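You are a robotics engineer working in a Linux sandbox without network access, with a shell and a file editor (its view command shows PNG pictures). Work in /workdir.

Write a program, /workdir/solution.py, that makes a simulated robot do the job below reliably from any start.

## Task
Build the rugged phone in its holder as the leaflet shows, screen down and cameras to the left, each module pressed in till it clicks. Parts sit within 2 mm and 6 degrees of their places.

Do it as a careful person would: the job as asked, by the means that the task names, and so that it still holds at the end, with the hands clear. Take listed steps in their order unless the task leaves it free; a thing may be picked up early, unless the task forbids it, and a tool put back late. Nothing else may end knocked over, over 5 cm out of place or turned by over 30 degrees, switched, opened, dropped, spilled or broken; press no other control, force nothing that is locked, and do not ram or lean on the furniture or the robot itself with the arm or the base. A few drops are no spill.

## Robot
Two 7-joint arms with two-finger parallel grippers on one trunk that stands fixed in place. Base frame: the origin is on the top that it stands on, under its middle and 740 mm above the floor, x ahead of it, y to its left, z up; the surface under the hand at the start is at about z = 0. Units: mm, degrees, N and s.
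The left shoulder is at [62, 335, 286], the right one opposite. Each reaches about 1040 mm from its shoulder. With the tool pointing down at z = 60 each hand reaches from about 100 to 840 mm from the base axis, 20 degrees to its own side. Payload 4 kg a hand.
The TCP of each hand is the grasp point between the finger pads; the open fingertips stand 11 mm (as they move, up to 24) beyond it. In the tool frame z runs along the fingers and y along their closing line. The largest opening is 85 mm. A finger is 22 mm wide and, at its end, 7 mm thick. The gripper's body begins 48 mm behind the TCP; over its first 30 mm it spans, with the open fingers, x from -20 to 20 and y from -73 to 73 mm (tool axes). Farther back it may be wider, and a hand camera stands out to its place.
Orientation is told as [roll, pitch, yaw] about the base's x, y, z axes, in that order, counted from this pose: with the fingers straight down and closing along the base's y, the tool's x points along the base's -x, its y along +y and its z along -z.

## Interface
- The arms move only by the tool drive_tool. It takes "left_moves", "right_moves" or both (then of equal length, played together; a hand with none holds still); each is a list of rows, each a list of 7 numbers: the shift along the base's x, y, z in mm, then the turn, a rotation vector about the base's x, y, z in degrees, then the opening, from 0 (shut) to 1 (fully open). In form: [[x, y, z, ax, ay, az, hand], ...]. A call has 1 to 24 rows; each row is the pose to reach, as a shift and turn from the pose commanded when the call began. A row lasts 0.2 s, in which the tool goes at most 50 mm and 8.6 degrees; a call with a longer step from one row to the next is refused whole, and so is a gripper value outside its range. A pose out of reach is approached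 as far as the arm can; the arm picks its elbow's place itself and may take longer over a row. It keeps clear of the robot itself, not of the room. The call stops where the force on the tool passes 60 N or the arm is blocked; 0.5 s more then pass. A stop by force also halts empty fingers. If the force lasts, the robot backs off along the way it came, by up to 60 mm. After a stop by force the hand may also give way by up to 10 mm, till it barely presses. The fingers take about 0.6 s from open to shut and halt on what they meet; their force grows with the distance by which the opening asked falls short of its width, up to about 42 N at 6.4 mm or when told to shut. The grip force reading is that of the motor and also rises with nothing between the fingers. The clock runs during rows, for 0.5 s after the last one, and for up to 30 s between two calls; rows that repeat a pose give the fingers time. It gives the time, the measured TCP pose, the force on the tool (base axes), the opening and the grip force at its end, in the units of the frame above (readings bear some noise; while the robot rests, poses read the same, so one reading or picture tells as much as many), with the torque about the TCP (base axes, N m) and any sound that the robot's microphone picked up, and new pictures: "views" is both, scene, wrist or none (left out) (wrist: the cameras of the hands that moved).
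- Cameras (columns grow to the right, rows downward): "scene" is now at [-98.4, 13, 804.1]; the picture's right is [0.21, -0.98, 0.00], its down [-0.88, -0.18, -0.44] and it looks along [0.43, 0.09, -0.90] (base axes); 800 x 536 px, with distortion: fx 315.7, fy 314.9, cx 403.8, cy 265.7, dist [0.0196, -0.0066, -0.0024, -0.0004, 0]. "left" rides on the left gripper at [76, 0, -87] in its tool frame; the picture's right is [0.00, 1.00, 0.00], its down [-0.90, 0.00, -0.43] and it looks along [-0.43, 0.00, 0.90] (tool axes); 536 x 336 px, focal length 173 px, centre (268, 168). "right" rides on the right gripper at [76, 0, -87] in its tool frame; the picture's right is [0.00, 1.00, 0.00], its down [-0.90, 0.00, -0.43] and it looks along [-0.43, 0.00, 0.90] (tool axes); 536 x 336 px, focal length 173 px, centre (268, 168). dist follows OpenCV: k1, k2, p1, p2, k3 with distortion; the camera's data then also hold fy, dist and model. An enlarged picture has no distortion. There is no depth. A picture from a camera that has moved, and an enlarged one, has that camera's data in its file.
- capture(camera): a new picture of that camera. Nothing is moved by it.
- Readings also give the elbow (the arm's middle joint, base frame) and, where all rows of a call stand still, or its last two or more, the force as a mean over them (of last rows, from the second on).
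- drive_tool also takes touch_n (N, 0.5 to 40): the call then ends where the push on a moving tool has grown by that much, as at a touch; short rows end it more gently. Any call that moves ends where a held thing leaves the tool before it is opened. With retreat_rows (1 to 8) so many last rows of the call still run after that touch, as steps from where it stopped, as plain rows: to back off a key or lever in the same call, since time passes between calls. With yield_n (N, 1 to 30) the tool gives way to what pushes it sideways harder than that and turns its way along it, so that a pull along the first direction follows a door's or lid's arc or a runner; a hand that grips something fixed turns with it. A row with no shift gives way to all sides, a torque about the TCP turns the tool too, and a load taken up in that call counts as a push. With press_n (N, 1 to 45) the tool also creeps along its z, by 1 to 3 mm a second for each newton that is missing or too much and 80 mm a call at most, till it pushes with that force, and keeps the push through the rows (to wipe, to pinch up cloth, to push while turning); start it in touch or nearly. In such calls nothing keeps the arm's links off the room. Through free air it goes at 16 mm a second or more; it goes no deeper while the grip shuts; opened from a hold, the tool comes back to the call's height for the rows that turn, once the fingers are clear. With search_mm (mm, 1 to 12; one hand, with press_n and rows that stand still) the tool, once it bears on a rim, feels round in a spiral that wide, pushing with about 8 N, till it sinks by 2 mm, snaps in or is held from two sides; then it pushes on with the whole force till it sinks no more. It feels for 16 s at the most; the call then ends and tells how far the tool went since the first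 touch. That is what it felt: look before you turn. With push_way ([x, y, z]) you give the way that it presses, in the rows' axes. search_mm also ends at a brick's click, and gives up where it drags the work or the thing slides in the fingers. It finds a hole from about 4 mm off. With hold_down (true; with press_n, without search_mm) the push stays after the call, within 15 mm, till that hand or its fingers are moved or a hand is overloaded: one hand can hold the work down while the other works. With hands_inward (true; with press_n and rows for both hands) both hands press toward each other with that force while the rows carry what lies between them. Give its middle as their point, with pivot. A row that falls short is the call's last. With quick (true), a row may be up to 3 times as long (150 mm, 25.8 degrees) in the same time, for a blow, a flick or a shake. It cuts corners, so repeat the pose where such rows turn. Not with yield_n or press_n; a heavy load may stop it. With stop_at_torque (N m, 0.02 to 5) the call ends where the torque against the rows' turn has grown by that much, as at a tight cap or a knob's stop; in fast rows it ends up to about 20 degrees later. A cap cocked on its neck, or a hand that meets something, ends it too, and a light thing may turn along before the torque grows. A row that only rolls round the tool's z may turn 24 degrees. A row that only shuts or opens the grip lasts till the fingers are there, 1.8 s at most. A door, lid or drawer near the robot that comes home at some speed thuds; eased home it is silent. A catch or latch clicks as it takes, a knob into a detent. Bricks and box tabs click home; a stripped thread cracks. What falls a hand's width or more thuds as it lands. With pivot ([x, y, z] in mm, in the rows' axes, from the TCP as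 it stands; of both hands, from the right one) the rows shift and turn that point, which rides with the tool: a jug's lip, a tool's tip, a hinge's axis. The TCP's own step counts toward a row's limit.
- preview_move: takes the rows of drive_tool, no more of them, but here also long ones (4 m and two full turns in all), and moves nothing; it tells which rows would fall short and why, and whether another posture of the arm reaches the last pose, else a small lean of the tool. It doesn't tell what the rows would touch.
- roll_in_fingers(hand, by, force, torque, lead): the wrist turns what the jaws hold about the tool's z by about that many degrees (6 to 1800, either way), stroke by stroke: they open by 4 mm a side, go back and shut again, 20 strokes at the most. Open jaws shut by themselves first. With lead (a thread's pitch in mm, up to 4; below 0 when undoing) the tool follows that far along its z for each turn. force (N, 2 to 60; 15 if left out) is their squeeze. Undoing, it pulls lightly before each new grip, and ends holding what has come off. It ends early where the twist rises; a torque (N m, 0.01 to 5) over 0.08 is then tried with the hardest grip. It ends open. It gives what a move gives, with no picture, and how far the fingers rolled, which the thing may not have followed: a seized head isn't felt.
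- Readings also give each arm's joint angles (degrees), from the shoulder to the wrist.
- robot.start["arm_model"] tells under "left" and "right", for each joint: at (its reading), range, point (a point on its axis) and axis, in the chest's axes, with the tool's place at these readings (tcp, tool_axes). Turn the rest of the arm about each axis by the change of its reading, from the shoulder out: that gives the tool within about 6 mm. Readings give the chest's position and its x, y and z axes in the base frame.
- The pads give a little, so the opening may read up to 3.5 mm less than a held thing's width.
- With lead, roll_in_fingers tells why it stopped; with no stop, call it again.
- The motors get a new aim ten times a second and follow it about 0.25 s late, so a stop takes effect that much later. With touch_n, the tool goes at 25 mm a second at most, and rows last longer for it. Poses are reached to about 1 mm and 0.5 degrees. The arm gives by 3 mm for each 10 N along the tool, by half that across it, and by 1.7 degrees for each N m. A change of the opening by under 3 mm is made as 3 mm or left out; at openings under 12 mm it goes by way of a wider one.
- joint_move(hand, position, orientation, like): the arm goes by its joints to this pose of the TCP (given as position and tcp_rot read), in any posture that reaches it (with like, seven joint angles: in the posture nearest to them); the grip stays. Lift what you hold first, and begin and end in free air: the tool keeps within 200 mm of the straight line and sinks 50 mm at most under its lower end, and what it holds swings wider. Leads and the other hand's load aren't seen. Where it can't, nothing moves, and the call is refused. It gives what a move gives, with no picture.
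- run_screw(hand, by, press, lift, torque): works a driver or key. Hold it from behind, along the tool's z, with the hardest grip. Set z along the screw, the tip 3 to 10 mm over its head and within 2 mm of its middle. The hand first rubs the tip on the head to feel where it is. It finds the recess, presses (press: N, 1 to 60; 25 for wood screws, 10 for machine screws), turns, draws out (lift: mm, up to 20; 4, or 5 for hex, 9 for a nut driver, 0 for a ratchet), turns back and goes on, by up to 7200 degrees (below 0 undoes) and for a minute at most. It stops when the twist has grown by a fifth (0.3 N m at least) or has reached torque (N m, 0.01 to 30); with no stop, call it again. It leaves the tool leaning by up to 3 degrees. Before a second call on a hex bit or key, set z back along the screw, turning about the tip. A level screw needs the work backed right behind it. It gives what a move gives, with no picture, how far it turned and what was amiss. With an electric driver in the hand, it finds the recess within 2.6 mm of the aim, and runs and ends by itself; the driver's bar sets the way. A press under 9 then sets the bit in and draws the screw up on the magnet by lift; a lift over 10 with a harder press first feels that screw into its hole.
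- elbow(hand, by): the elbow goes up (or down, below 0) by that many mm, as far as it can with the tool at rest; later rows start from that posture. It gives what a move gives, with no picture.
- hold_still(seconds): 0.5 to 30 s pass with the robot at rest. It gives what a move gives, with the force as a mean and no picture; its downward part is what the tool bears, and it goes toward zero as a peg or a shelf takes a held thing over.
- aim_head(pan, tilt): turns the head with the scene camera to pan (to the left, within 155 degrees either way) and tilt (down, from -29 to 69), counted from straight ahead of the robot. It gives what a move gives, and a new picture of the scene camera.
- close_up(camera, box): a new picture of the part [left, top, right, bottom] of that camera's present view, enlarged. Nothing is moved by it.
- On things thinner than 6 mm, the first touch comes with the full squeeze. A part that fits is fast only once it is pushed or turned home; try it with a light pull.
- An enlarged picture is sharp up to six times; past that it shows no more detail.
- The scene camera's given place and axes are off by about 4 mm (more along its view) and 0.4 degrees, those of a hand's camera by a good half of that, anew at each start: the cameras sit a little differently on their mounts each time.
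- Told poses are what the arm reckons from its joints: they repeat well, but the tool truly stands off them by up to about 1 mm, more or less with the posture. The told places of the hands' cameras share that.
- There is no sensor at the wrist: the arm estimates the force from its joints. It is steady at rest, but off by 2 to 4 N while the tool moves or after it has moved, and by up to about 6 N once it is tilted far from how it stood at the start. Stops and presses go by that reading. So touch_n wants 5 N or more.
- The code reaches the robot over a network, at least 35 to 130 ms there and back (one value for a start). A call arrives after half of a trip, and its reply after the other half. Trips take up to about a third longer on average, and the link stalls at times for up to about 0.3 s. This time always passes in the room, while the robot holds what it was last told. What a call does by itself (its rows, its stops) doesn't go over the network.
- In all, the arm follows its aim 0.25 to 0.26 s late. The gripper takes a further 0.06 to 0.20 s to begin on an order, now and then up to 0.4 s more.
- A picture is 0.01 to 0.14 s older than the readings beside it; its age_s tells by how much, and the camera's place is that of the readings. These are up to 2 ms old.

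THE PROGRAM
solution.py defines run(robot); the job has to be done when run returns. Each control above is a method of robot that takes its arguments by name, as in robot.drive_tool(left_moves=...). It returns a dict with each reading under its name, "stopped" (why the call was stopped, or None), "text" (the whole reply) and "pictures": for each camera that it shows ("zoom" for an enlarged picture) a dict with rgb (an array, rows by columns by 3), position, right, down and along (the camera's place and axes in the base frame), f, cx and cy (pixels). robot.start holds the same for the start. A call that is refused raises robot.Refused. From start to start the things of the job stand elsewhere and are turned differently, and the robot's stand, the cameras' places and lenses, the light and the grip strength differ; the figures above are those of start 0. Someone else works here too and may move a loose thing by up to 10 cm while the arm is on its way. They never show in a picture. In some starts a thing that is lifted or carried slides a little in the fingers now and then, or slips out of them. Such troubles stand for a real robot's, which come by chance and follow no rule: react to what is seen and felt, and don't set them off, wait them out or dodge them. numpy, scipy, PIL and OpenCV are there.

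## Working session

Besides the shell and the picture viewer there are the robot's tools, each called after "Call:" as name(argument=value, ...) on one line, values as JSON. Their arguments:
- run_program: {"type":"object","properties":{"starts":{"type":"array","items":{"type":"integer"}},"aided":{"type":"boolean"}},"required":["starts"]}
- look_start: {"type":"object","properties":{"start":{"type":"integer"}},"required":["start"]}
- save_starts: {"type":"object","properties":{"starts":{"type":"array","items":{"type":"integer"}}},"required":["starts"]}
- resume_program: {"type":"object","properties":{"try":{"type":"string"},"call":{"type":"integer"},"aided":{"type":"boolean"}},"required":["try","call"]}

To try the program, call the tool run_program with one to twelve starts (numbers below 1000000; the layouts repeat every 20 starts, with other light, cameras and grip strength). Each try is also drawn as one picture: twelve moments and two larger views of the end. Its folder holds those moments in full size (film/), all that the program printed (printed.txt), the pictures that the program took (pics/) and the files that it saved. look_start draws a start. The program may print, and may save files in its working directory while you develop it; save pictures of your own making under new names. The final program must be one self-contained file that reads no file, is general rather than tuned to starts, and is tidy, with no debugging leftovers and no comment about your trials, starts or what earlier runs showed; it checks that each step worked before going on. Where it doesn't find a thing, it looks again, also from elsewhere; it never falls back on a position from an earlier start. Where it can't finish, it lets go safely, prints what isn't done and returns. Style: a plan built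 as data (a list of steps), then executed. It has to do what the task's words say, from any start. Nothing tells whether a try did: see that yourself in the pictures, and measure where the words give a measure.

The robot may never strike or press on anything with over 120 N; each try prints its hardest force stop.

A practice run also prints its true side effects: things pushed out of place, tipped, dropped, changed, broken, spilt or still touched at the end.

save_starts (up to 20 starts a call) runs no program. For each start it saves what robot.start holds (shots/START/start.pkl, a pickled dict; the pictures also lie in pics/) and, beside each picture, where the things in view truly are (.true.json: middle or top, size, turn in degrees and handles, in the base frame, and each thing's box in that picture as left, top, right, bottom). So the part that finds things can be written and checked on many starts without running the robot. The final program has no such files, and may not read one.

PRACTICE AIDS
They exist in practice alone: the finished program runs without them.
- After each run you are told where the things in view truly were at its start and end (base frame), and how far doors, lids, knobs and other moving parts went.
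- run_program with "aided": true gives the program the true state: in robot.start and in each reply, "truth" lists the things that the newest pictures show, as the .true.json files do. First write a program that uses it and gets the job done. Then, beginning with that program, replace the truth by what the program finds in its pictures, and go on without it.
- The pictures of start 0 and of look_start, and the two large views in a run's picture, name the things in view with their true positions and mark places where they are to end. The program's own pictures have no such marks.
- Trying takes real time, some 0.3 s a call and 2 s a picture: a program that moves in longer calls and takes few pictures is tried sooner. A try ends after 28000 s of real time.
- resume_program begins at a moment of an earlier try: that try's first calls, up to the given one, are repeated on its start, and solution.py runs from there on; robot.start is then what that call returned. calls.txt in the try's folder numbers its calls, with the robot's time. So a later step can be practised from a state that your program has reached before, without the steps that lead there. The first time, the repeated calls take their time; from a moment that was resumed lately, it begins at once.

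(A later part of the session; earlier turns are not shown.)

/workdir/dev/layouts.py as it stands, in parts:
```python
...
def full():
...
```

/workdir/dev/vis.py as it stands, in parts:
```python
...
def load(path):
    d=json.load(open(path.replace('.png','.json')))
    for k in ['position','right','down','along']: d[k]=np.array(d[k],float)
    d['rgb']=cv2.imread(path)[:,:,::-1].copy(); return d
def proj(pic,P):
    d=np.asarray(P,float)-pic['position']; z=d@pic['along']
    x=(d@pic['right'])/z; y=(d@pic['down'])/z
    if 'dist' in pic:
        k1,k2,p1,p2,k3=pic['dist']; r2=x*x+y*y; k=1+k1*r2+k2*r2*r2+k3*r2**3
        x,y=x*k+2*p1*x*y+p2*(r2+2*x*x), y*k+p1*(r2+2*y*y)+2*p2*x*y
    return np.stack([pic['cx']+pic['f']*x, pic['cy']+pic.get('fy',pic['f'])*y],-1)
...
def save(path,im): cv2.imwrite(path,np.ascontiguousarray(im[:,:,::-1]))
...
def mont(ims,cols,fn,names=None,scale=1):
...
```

View /workdir/pics/a.png

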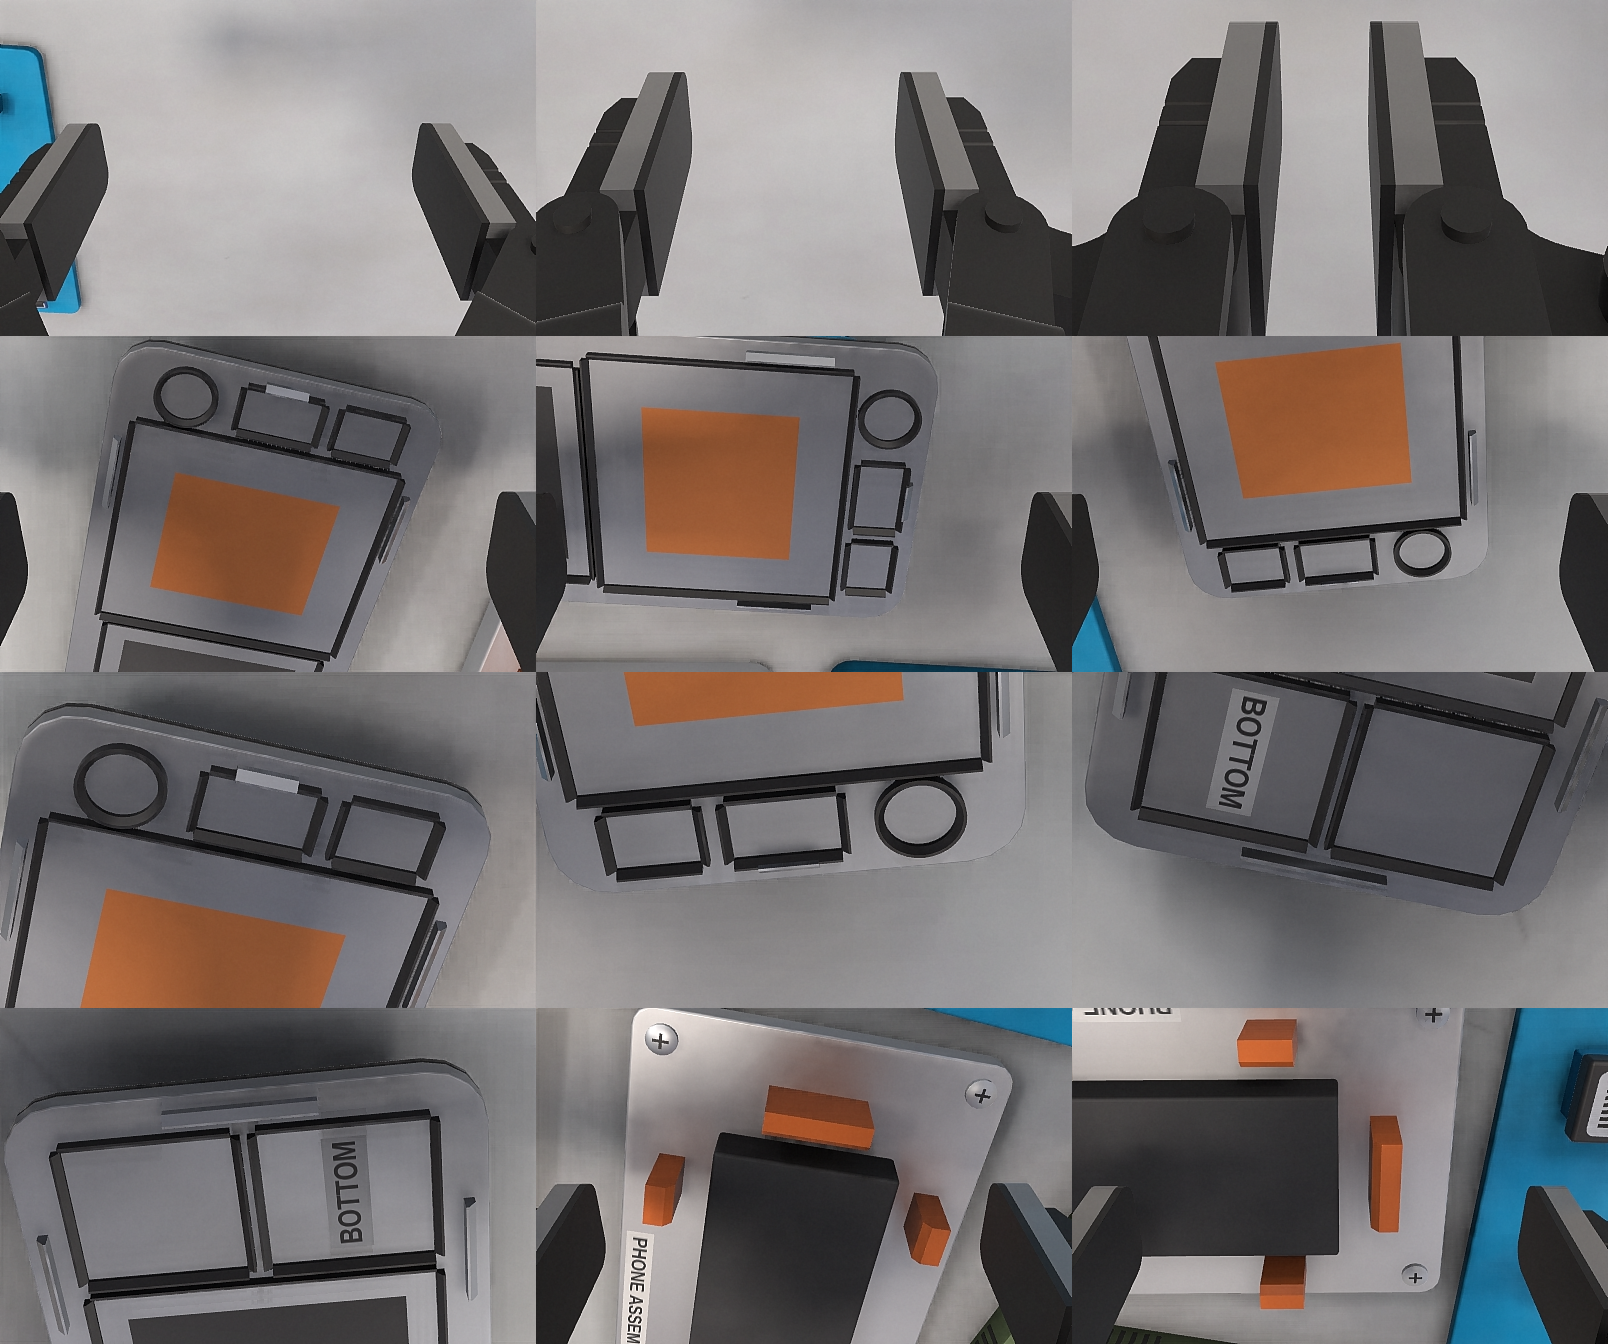

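```bash
cd /workdir; cat > dev/fit.py <<'EOF'
import numpy as np, cv2, pickle
from scipy.optimize import least_squares
from scipy.spatial.transform import Rotation as Rot
from vis import *
np.set_printoptions(precision=3, suppress=True, linewidth=170)
def rz(a):
    a=np.radians(a); return np.array([[np.cos(a),-np.sin(a),0],[np.sin(a),np.cos(a),0],[0,0,1]])
def fixcam(p,he,noise=None):
    """he: translation (3) in tool frame, rotation (3, deg) in tool frame"""
    q=dict(p); R=p['R']
    D=Rot.from_rotvec(R@np.asarray(he[3:]),degrees=True).as_matrix()
    q['position']=p['position']+R@np.asarray(he[:3])+(0 if noise is None else noise)
    for k in ('right','down','along'): q[k]=D@p[k]
    return q
def seg(a,b,n):
    a=np.array(a,float);b=np.array(b,float);t=((np.arange(n)+.5)/n)[:,None]
    return a+(b-a)*t, np.tile((b-a)/np.linalg.norm(b-a),(n,1))
def rect(cx,cy,w,h,z,n=10,m=0.12,sides='lrbt'):
    a,b=w/2,h/2;k=1-2*m
    S={'b':((cx-a*k,cy-b,z),(cx+a*k,cy-b,z)),'r':((cx+a,cy-b*k,z),(cx+a,cy+b*k,z)),'t':((cx+a*k,cy+b,z),(cx-a*k,cy+b,z)),'l':((cx-a,cy+b*k,z),(cx-a,cy-b*k,z))}
    return cat([seg(*S[s],n) for s in sides])
def disc(cx,cy,d,z,n=32):
    t=np.arange(n)*2*np.pi/n
    return np.c_[cx+d/2*np.cos(t),cy+d/2*np.sin(t),np.full(n,z)],np.c_[-np.sin(t),np.cos(t),0*t]
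def cat(L): return np.vstack([l[0] for l in L]),np.vstack([l[1] for l in L])
def search(p,P,T,reach):
    if 'F' not in p: p['F']=cv2.GaussianBlur(p['rgb'].astype(np.float32),(0,0),0.8)
    q=proj(p,P);t=proj(p,P+T*0.1)-q;t/=np.linalg.norm(t,axis=1)[:,None];n=np.c_[t[:,1],-t[:,0]]
    s=np.arange(-reach-1,reach+1.01,0.5)
    prof=0
    for k in (-1.5,0,1.5):
        X=(q[:,None]+n[:,None]*s[None,:,None]+t[:,None]*k-0.5).astype(np.float32)
        prof=prof+cv2.remap(p['F'],X[...,0],X[...,1],cv2.INTER_LINEAR,borderMode=cv2.BORDER_REPLICATE)/3
    g=np.linalg.norm(prof[:,2:]-prof[:,:-2],axis=2);s=s[1:-1]
    i=np.clip(g.argmax(1),1,len(s)-2);r=np.arange(len(q))
    a,b,c=g[r,i-1],g[r,i],g[r,i+1]
    off=s[i]+0.25*np.clip((a-c)/np.minimum(a-2*b+c,-1e-6),-2,2)
    H,W=p['rgb'].shape[:2]
    ok=(b>5)&(b>=a)&(b>=c)&(q[:,0]>3)&(q[:,0]<W-3)&(q[:,1]>3)&(q[:,1]<H-3)
    return q+n*off[:,None],n,ok
def fit(fn,x0,views,reaches=(12,6,3,2),prior=None,verbose=True):
    """fn(x)-> list of (cam,P,T) per view"""
    x=np.array(x0,float)
    for reach in reaches:
        M=[search({**c,'F':v.setdefault('F',cv2.GaussianBlur(v['rgb'].astype(np.float32),(0,0),0.8))},P,T,reach) for v,(c,P,T) in zip(views,fn(x))]
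        def res(x):
            r=[(((proj(c,P)-q)*n).sum(1))[ok] for (c,P,T),(q,n,ok) in zip(fn(x),M)]
            if prior: r.append(prior(x))
            return np.concatenate(r)
        o=least_squares(res,x,loss='cauchy',f_scale=max(.3,reach/5),x_scale='jac',max_nfev=40);x=o.x
    if verbose: print('n',len(o.fun),'median res px',np.median(abs(o.fun)).round(3))
    return x
def draw(c,P,scale=1):
    im=cv2.resize(c['rgb'],None,fx=scale,fy=scale,interpolation=cv2.INTER_CUBIC)
    for q in proj(c,P)*scale:
        if abs(q).max()<5000: cv2.circle(im,(int((q[0]-.5)*16),int((q[1]-.5)*16)),16,(255,0,255),-1,cv2.LINE_AA,4)
    return im
EOF
cat > dev/m1.py <<'EOF'
from fit import *
S=pickle.load(open('../runs/006_start15/survey.pkl','rb'))
V=S['frame'][:12]
def fn(x):
    he=np.r_[x[0],x[1],0,x[2:5]]; pose=x[5:9]; m=x[9:]
    P,T=cat([rect(-35.5,0,m[0],m[1],0,14),rect(m[2],m[3],m[4],m[5],m[6],14)])
    R=rz(pose[3]);P=P@R.T+pose[:3];T=T@R.T
    return [(fixcam(v,he,x[16+3*i:19+3*i]),P,T) for i,v in enumerate(V)]
x0=np.r_[0,0,0,0,0,256,85,16.5,-94,30,34,18.5,0,44,40,0,np.zeros(3*len(V))]
x=fit(fn,x0,V,(25,12,6,3,2),prior=lambda x:x[16:]/0.15*.3)
print(x[:16]);print(x[16:].reshape(-1,3))
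mont([draw(c,P) for c,P,T in fn(x)],3,'../pics/a.png')
EOF
cd dev; python3 m1.py
```

```text
n 834 median res px 0.087
[  1.13    1.975   0.053  -0.387   0.148 256.357  84.486  14.003 -93.99   30.071  34.093  15.907  -0.124  48.201  48.511   0.573]
[[ 0.134 -0.084 -0.111]
 [ 0.096  0.201 -0.379]
 [-0.16  -0.005 -0.077]
 [-0.01   0.133  0.065]
 [-0.11   0.014  0.029]
 [-0.039 -0.063 -0.025]
 [ 0.22  -9.809 11.298]
 [-0.044 -0.162  0.29 ]
 [-3.216 10.826 11.233]
 [ 2.631 -0.006 -2.976]
 [ 0.053 -8.495 11.031]
 [-0.056  0.038  0.387]]
```

View /workdir/pics/a.png

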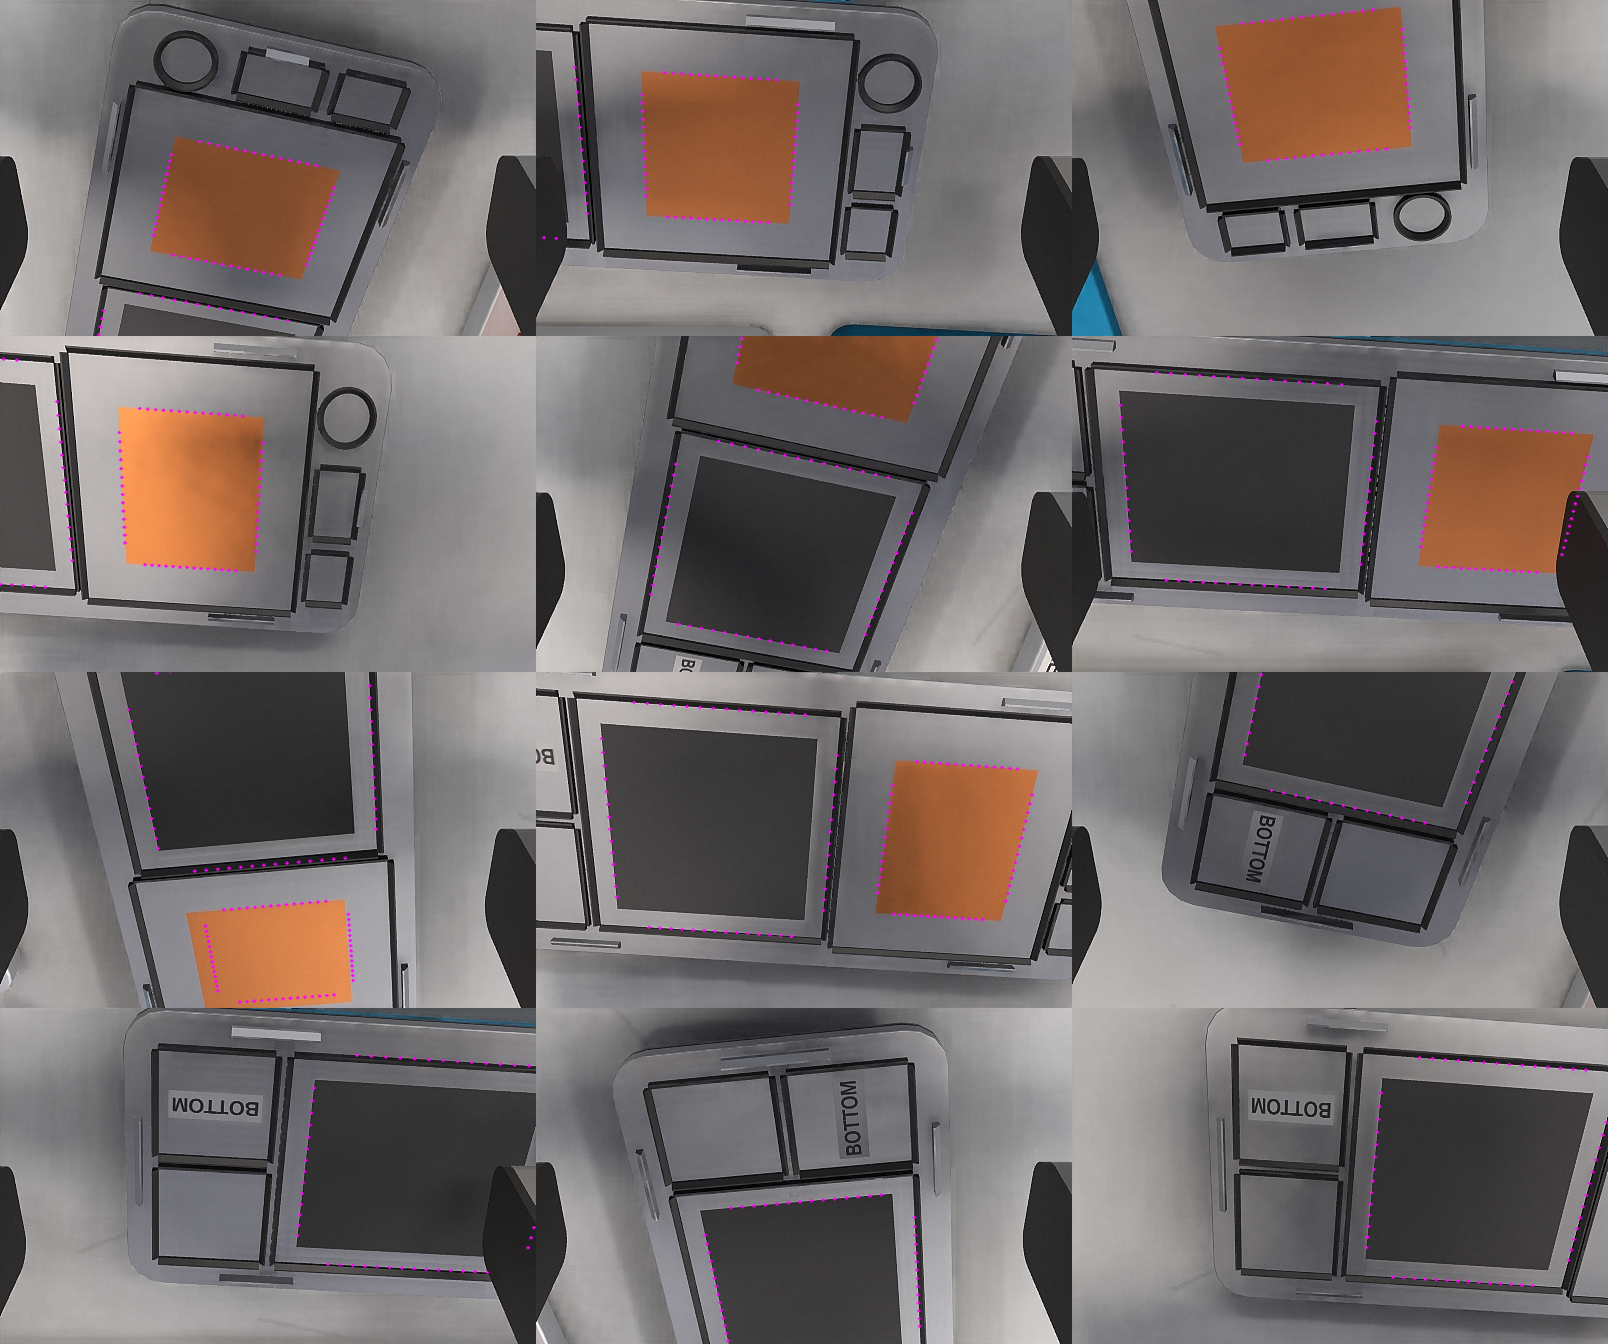

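```bash
cd /workdir/dev; sed -i 's/^x0=.*/x0=np.r_[1.13,1.97,0.05,-.39,.15,256.36,84.49,14,-94,30,34,18,0,44,40,0,np.zeros(3*len(V))]/; s/(25,12,6,3,2)/(8,6,3,2)/' m1.py; cat >> m1.py <<'EOF'
cams=[c for c,P,T in fn(x)]
pickle.dump((cams,x),open('frame_cams.pkl','wb'))
EOF
python3 m1.py; python3 - <<'EOF'
from fit import *
S=pickle.load(open('../runs/006_start15/survey.pkl','rb'))
p=S['fingers_left'][2]
save('../pics/a.png',cv2.resize(p['rgb'][0:230,130:400],None,fx=4,fy=4,interpolation=cv2.INTER_CUBIC))
p=S['fingers_left'][0]
save('../pics/b.png',cv2.resize(p['rgb'][110:320,0:130],None,fx=5,fy=5,interpolation=cv2.INTER_CUBIC))
EOF
```

```text
n 862 median res px 0.049
[  0.477   1.729  -0.095  -0.208   0.056 256.475  84.585  14.357 -93.925  29.923  33.92   17.911   0.003  43.895  39.904  -0.001]
[[ 0.008 -0.141  0.005]
 [ 0.172  0.056 -0.227]
 [ 0.092  0.042 -0.023]
 [-0.132  0.06   0.036]
 [-0.116  0.124 -0.129]
 [ 0.12  -0.019  0.019]
 [ 0.016  0.002  0.182]
 [-0.079 -0.036  0.166]
 [ 0.026 -0.007 -0.132]
 [ 0.023 -0.11  -0.021]
 [-0.124 -0.24   0.016]
 [ 0.002  0.176  0.057]]
```

View /workdir/pics/b.png

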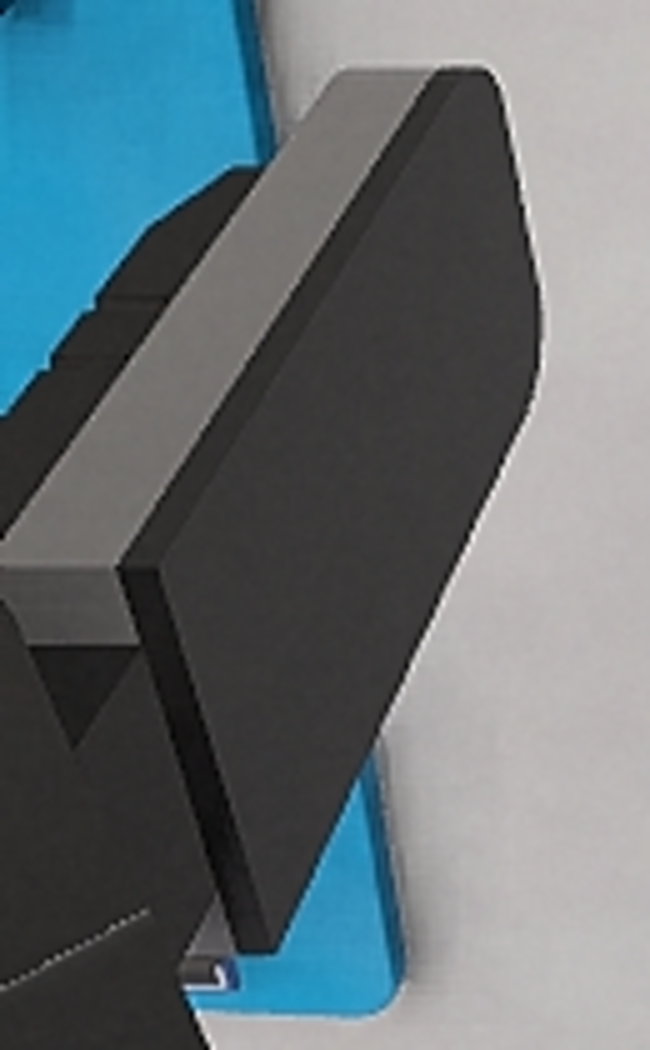

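```bash
cd /workdir/dev; cat > m2.py <<'EOF'
from fit import *
S=pickle.load(open('../runs/006_start15/survey.pkl','rb'))
def tip(w): return 10.8+np.sqrt(57.5**2-(w/2-5.5)**2)-44
def pads(w,t,g):
    hw,L,th,si,r=g
    E=[]
    for s in (-1,1):
        E+=[seg((hw,s*(w/2+th),t-6),(hw,s*(w/2+th),t-10),4),
            seg((hw,s*(w/2+si),t-6),(hw,s*(w/2+si),t-L+2),12),
            seg((-hw,s*w/2,t-6),(-hw,s*w/2,t-L+5),12),
            seg((-5,s*w/2,t),(5,s*w/2,t),6),
            seg((hw,s*(w/2+si+.6),t-L),(hw,s*(w/2+th-2),t-L),5),
            seg((hw-r*.17,s*(w/2+.7),t-r*.45),(hw-r*.17,s*(w/2+th-.7),t-r*.45),6)]
    return cat(E)
def cam_tool(p):
    R=p['R']; q=dict(p)
    q['position']=R.T@(p['position']-p['tcp'])
    for k in ('right','down','along'): q[k]=R.T@p[k]
    q['R']=np.eye(3); return q
if __name__=='__main__':
    V=[cam_tool(p) for p in S['fingers_left']]
    def fn(x):
        he=np.r_[.477,1.729,x[0],-.095,-.208,.056]
        return [(fixcam(v,he+np.r_[x[12],x[13],0,0,0,0]),*pads(v['w']+x[6+i],tip(v['w'])+x[9+i],x[1:6])) for i,v in enumerate(V)]
    x=fit(fn,np.r_[-2,11,37.5,7.4,1.6,5,0,0,0,0,0,0,0,0],V,(8,5,3,2),prior=lambda x:np.r_[x[6:9]*1,x[9:12]*1,x[12:14]*3])
    print(x)
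    mont([draw(c,P,1.5) for c,P,T in fn(x)],2,'../pics/a.png')
    g=x[1:6]
    for k,VV in [('l15',V),('r15',[cam_tool(p) for p in S['fingers_right']])]:
      for sel in ([0,1,2],[0],[1],[2]):
        W=[VV[i] for i in sel]
        def fn(x): return [(fixcam(v,x[:6]),*pads(v['w']+x[6+i],tip(v['w']+x[6+i]),g)) for i,v in enumerate(W)]
        x=fit(fn,np.r_[0,1,-1,np.zeros(3+len(W))] if sel==[0,1,2] else np.r_[x[:6],0],W,(12,8,5,3,2),prior=lambda x:x[6:]*.5,verbose=False);print(k,sel,x)
EOF
python3 m2.py
```

```text
n 276 median res px 0.061
[-2.791 10.938 37.338  6.57   1.583  4.884  0.158 -0.169 -0.117 -0.005  0.027 -0.023 -0.005 -0.265]
l15 [0, 1, 2] [ 0.298  1.498 -2.753 -0.066 -0.145  0.047  0.047 -0.215 -0.133]
l15 [0] [ 0.362  1.48  -3.009 -0.055 -0.113  0.025  0.185]
l15 [1] [ 0.389  1.515 -2.824 -0.055 -0.163  0.043 -0.175]
l15 [2] [ 0.565  1.49  -2.704 -0.081 -0.269  0.058 -0.119]
r15 [0, 1, 2] [-16.94   12.128  -4.629   2.858   8.987   5.303  -4.028   0.574   1.32 ]
r15 [0] [-24.835  16.512 -11.517   6.72   14.702   3.584  -0.113]
r15 [1] [-28.667   7.877  -5.345   3.247  14.554   2.623  -2.534]
r15 [2] [ 1.072 -0.968  1.613  0.151  0.317 -0.052  0.071]
```

View /workdir/pics/a.png

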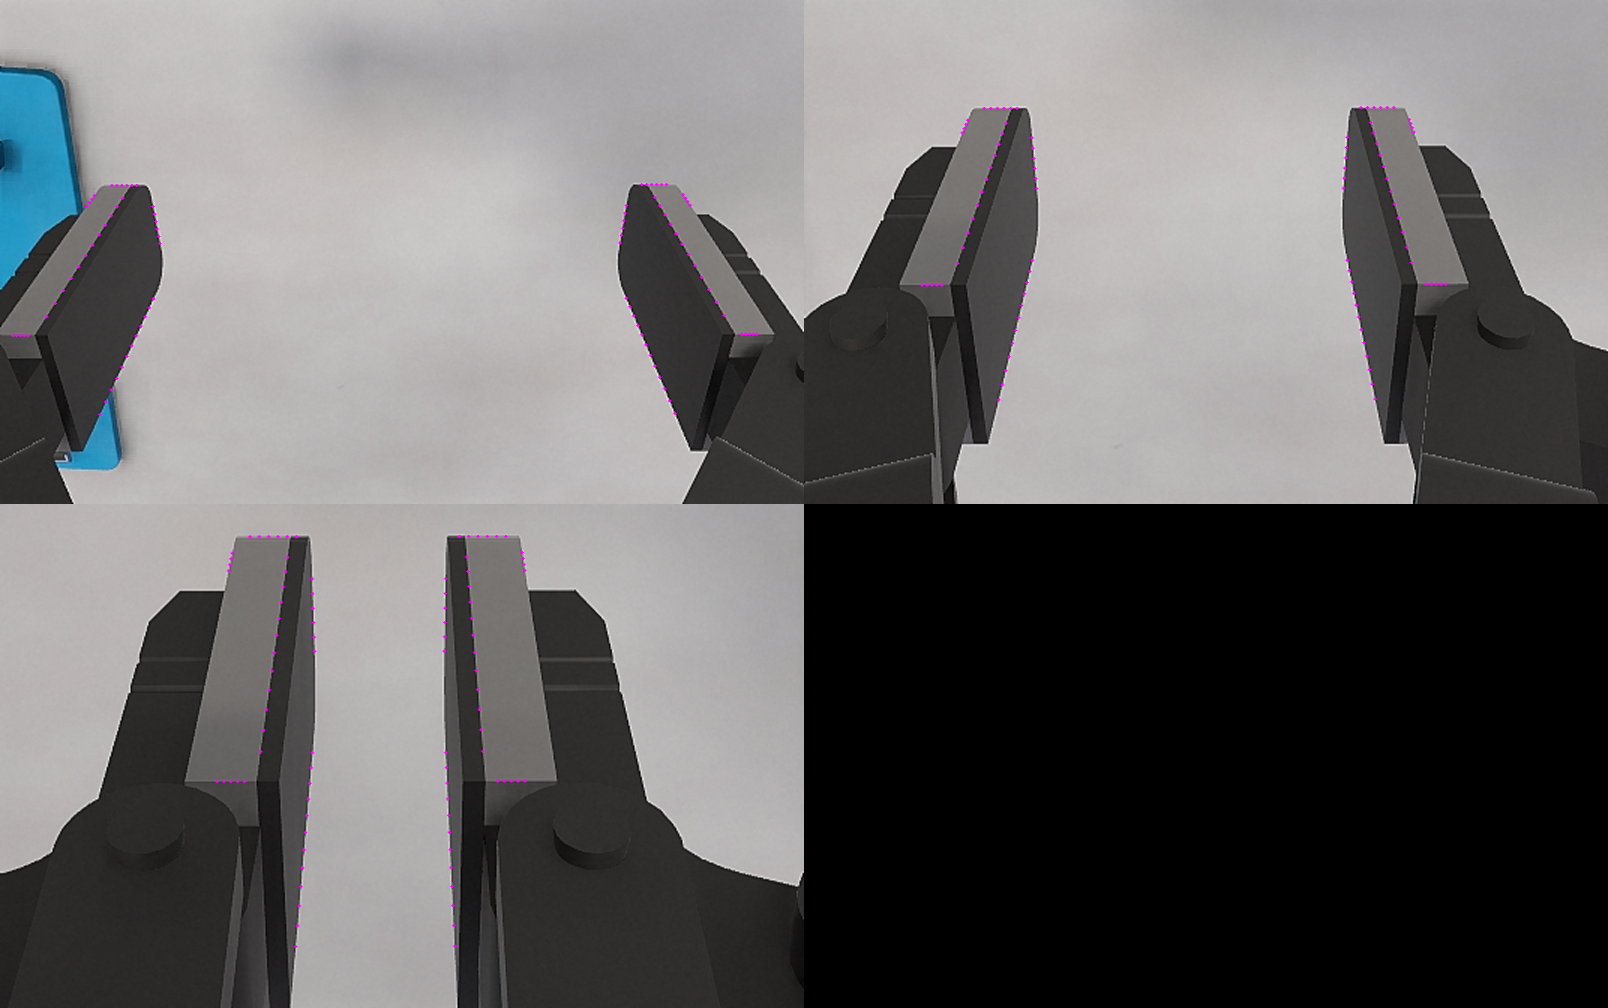

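```bash
cd /workdir/dev; cat > m3.py <<'EOF'
from fit import *
from m2 import pads,tip,cam_tool
S=pickle.load(open('../runs/006_start15/survey.pkl','rb'))
HE={'left':np.array([.42,1.65,-2.75,-.085,-.19,.05]),'right':np.array([1.072,-0.968,1.613,0.151,0.317,-0.052])}
def sample(c,P):
    q=proj(c,P).astype(np.float32)-.5
    im=cv2.remap(c['rgb'],q[...,0],q[...,1],cv2.INTER_CUBIC).astype(np.float32)
    H,W=c['rgb'].shape[:2]
    im[(q[...,0]<0)|(q[...,0]>W-1)|(q[...,1]<0)|(q[...,1]>H-1)]=np.nan
    return im
def local(c,pose):
    R=rz(pose[3]);q=dict(c);q['position']=R.T@(c['position']-pose[:3])
    for k in ('right','down','along'): q[k]=R.T@c[k]
    return q
def section(cams,axis,a0,a1,b0,b1,z0,z1,res=.02):
    A=np.arange(a0,a1,res);Z=np.arange(z1,z0,-res);out=[]
    for c in cams:
        acc=[]
        for b in np.linspace(b0,b1,5):
            P=np.zeros((len(Z),len(A),3));P[...,axis]=A[None];P[...,1-axis]=b;P[...,2]=Z[:,None]
            acc.append(sample(c,P))
        m=np.mean(acc,0)
        if np.isfinite(m).mean()>.99: out.append(m)
    return np.array(out)
def ruled(im,a0,z1,res=.02,step=1):
    im=np.ascontiguousarray(np.nan_to_num(im).clip(0,255).astype(np.uint8))
    if im.ndim==2: im=np.dstack([im]*3)
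    H,W=im.shape[:2];o=im.copy()
    for a in np.arange(np.ceil(a0/step)*step,a0+W*res,step):
        x=int((a-a0)/res);cv2.line(o,(x,0),(x,H),(255,0,0),1);cv2.putText(im,f'{a:g}',(x+2,10),0,.35,(255,255,0));cv2.putText(o,f'{a:g}',(x+2,10),0,.35,(255,255,0))
    for z in np.arange(np.floor(z1/step)*step,z1-H*res,-step):
        y=int((z1-z)/res);cv2.line(o,(0,y),(W,y),(255,0,0),1);cv2.putText(im,f'{z:g}',(2,y-2),0,.35,(255,255,0));cv2.putText(o,f'{z:g}',(2,y-2),0,.35,(255,255,0))
    return cv2.addWeighted(im,.75,o,.25,0)
def top(c,z,u0,u1,v0,v1,res,step=1):
    U=np.arange(u0,u1,res)+res/2;Vv=np.arange(v1,v0,-res)-res/2
    P=np.zeros((len(Vv),len(U),3));P[...,0]=U[None];P[...,1]=Vv[:,None];P[...,2]=z
    return sample(c,P)
if __name__=='__main__':
    V=S['frame']
    def fn(x):
        P,T=cat([rect(-35.5,0,30,34,0,14),rect(18,0,44,40,0,14)])
        R=rz(x[3]);P=P@R.T+x[:3];T=T@R.T
        return [(fixcam(v,HE['left']+np.r_[0,0,0,x[7+6*i:10+6*i]],x[4+6*i:7+6*i]),P,T) for i,v in enumerate(V)]
    x=fit(fn,np.r_[256.47,84.6,17.1,-93.92,np.zeros(6*len(V))],V,(5,3,2),prior=lambda x:(x[4:].reshape(-1,6)*[2,2,2,10,10,10]).ravel())
    print(x[:4])
    cams=[local(c,x[:4]) for c,P,T in fn(x)]
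    pickle.dump(cams,open('frame_cams.pkl','wb'))
    ims=[]
    for axis,a0,a1,b0,b1 in [(0,-76,-57,17,20),(0,-76,-57,-1,1),(0,-17,2,-5,5),(0,40,59,9,16),(0,60,79,4,8),(1,15,34,-50,-44),(1,15,34,45+7,58),(1,-34,-15,52,58)]:
        m=section(cams,axis,a0,a1,b0,b1,-1,3.5,.025).mean(3)
        m=m/np.percentile(m,85,axis=(1,2))[:,None,None]*200
        ims.append(ruled(m.max(0),a0,3.5,.025))
    mont(ims,2,'../pics/a.png')
EOF
python3 m3.py
```

```text
n 984 median res px 0.053
[256.568  84.566  16.839 -93.916]
```

View /workdir/pics/a.png

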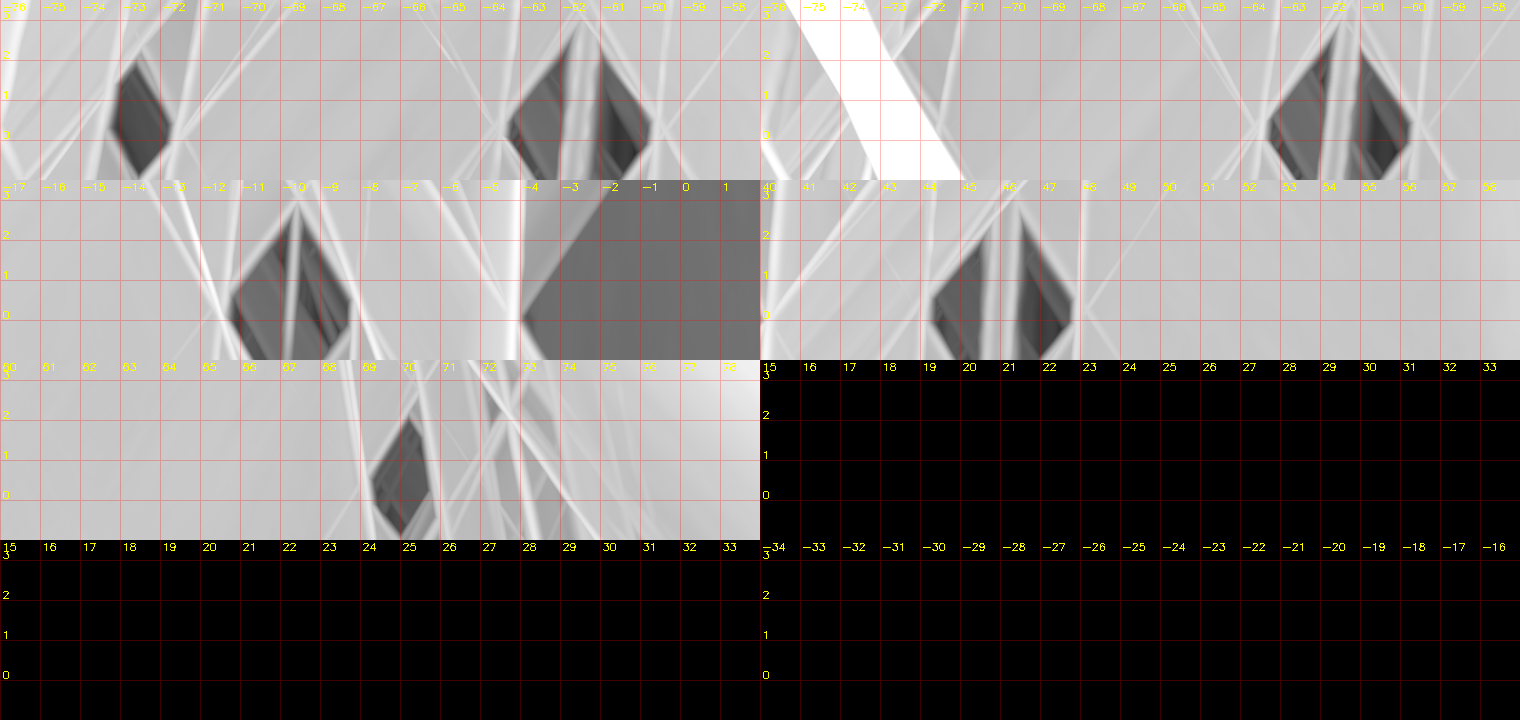

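```bash
cd /workdir/dev; python3 - <<'EOF'
from m3 import *
cams=pickle.load(open('frame_cams.pkl','rb'))
ims=[]
for axis,a0,a1,b0,b1 in [(1,8,27,-69,-66),(1,-27,-8,-67.7,-67.3),(1,15,34,-50,-44),(1,15,34,-30,-20),(1,15,34,52,58),(1,-34,-15,52,58),(1,-9,10,55,62),(1,15,34,10,20),(1,-9,10,-69,-66),(0,-76,-57,-17.7,-17.3)]:
    m=section(cams,axis,a0,a1,b0,b1,-1,3.5,.025).mean(3)
    m=m/np.percentile(m,85,axis=(1,2))[:,None,None]*200
    ims.append(ruled(m.max(0),a0,3.5,.025))
mont(ims,2,'../pics/a.png')
g=lambda im:(255*(im/255.)**.55).astype(np.uint8)
mont([g(cams[12]['rgb'][60:200,160:460]),g(cams[14]['rgb'][120:260,190:490]),g(cams[15]['rgb'][130:270,0:300]),g(cams[15]['rgb'][10:150,120:420])],2,'../pics/b.png',scale=3)
EOF
```

```text
(no output)
```

View /workdir/pics/a.png

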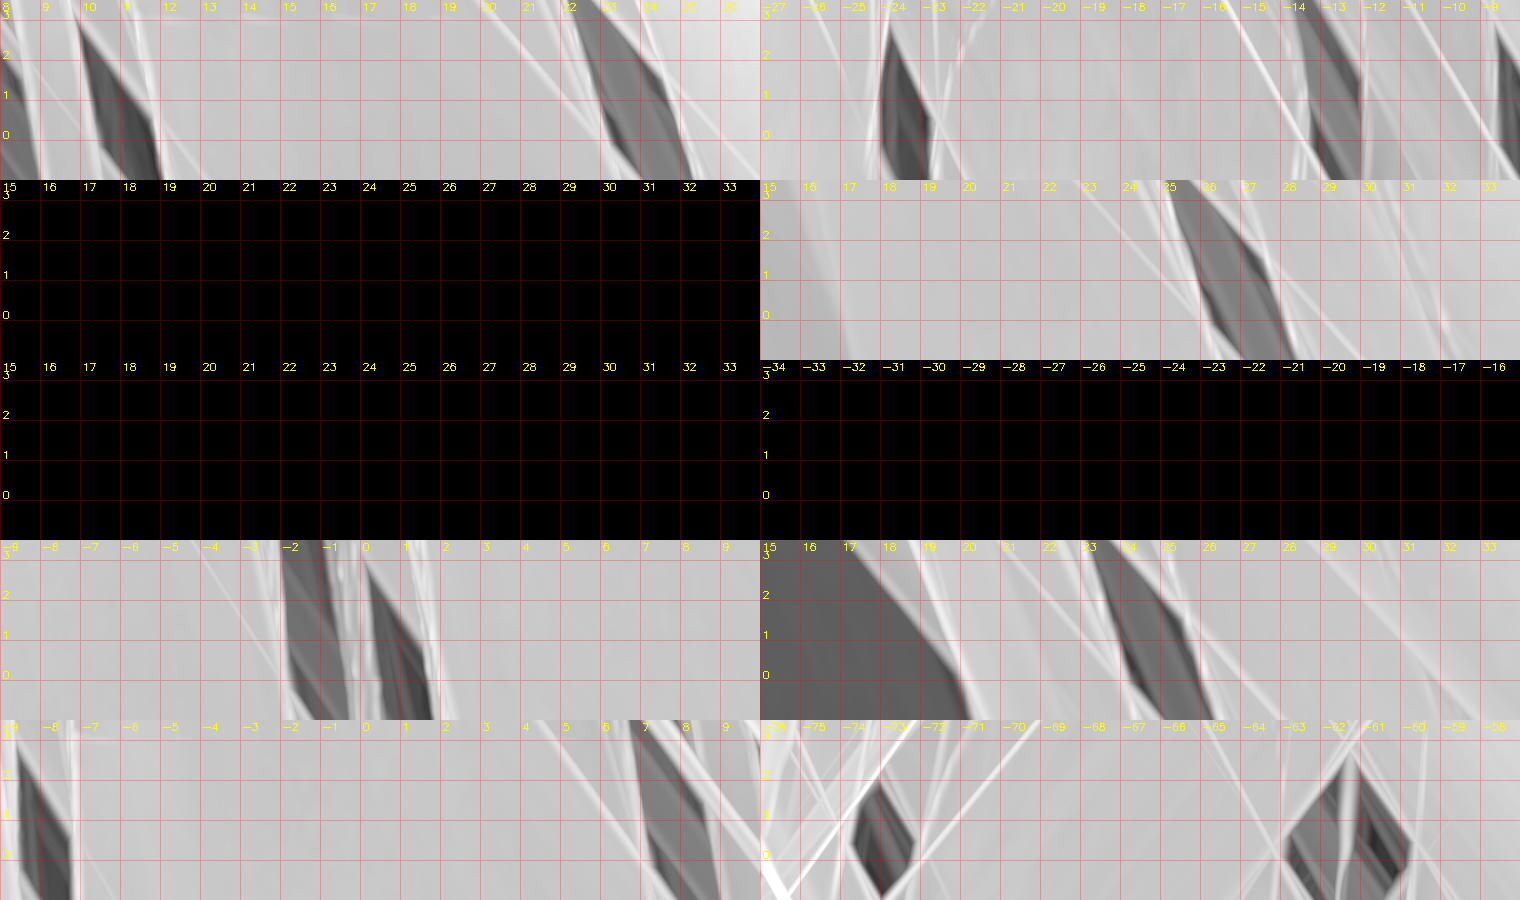

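View /workdir/pics/b.png

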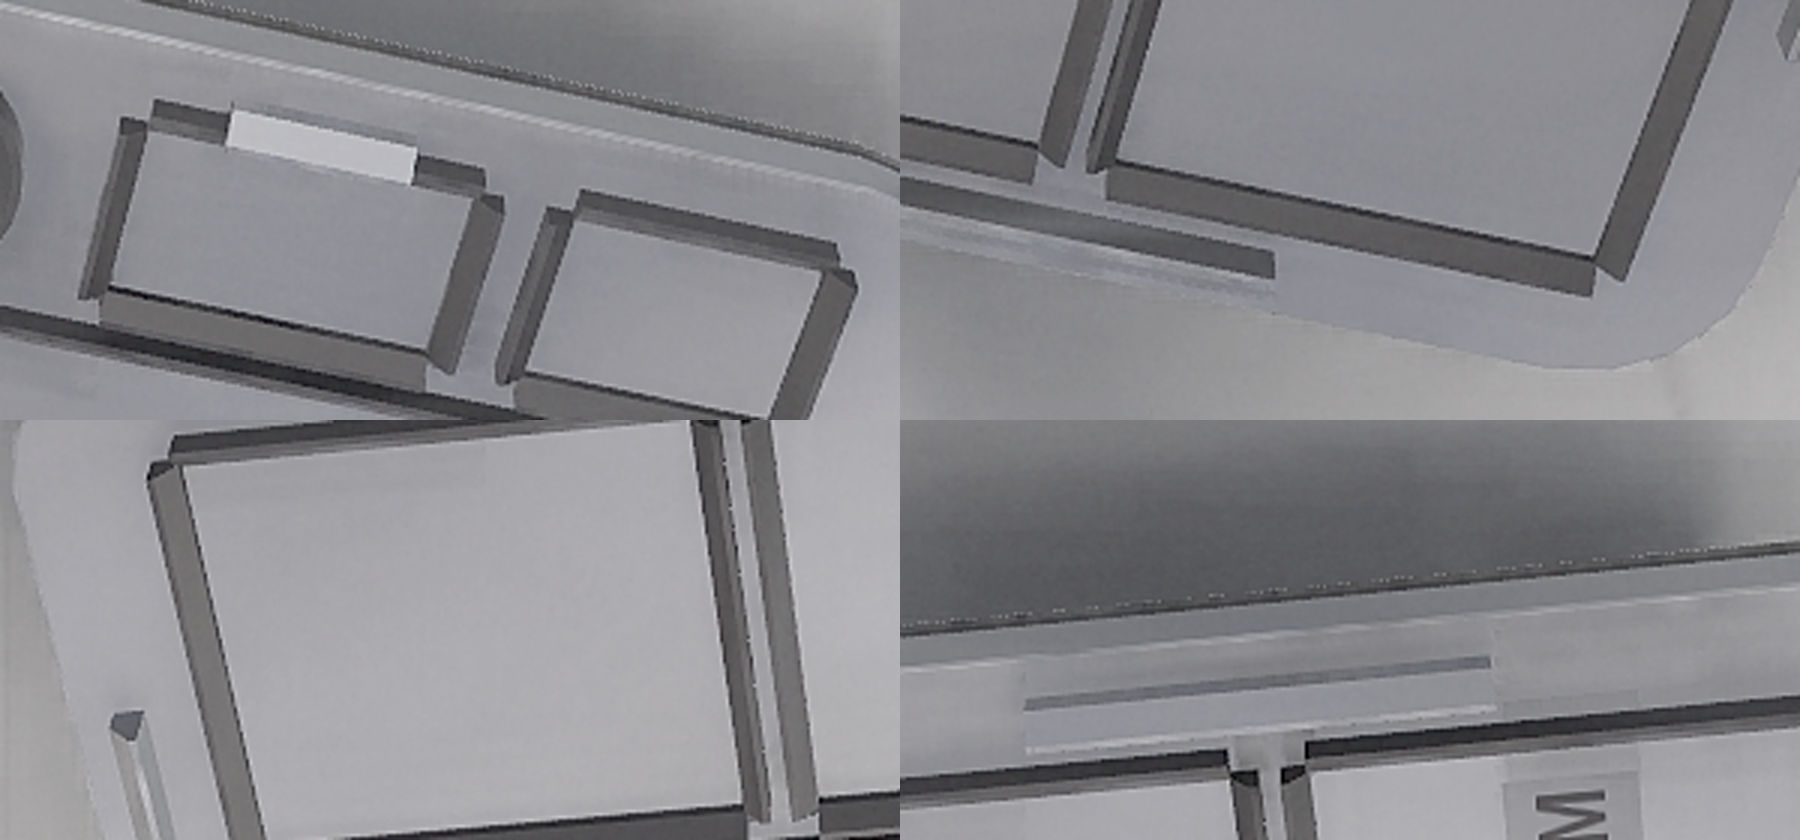

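```bash
cd /workdir/dev; cat > m4.py <<'EOF'
from m3 import *
T={'motor': [359.9,270.3,-99.0], 'ear': [425.5,317.7,-101.4], 'antenna': [483.4,261.2,-101.2], 'charge': [487.2,313.0,-89.9], 'speaker': [352.1,166.6,-92.8], 'shield': [479.7,209.3,-96.2], 'card': [355.9,218.4,-88.7], 'large': [421.6,265.6,-95.4], 'medium': [363.5,322.1,-101.6], 'link': [417.3,207.9,-94.6],'reader': [413.6,162.0,-100.0], 'small': [475.8,157.4,-93.9],
'board': [400.1,-192.2,-116.8],'cell': [325.8,-153.3,-118.4], 'coil': [287.0,-218.8,-115.4], 'ribbon': [345.1,-280.6,-119.4], 'window': [270.9,-280.2,-113.4], 'grip': [391.0,-304.8,-116.6],'cover':[473,10,-103],'holder':[370,36,-90]}
def cams_of(n,pose=None):
    if pose is None: pose=np.r_[T[n][:2],0 if n in('cover','holder') else 13,T[n][2]]
    return [local(fixcam(v,HE[v['hand']]),pose) for v in S[n]]
def show(c,z,w,h,res,step=1):
    im=top(c,z,-w/2,w/2,-h/2,h/2,res)
    im=np.ascontiguousarray(np.nan_to_num(im).clip(0,255).astype(np.uint8))
    H,W=im.shape[:2]
    for k in range(-200,200):
        x=int((k*step+w/2)/res);y=int((h/2-k*step)/res);L=14 if k%5==0 else 6
        if 0<=x<W:
            cv2.line(im,(x,0),(x,L),(255,255,0),1);cv2.line(im,(x,H),(x,H-L),(255,255,0),1)
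            if k%5==0: cv2.putText(im,f'{k*step:g}',(x+2,24),0,.4,(255,255,0))
        if 0<=y<H:
            cv2.line(im,(0,y),(L,y),(255,255,0),1);cv2.line(im,(W,y),(W-L,y),(255,255,0),1)
            if k%5==0: cv2.putText(im,f'{k*step:g}',(16,y+4),0,.4,(255,255,0))
    return im
if __name__=='__main__':
    H={'motor':4,'ear':5,'antenna':5,'shield':4,'card':4,'large':7,'medium':6.5,'small':6,'reader':4,'link':7}
    ims=[];nm=[]
    for n,h in H.items():
        C=cams_of(n)
        for c in C[:3]: ims.append(show(c,h,24,20,1/13));nm.append(n)
    mont(ims,6,'../pics/a.png',nm)
EOF
python3 m4.py
```

```text
(no output)
```

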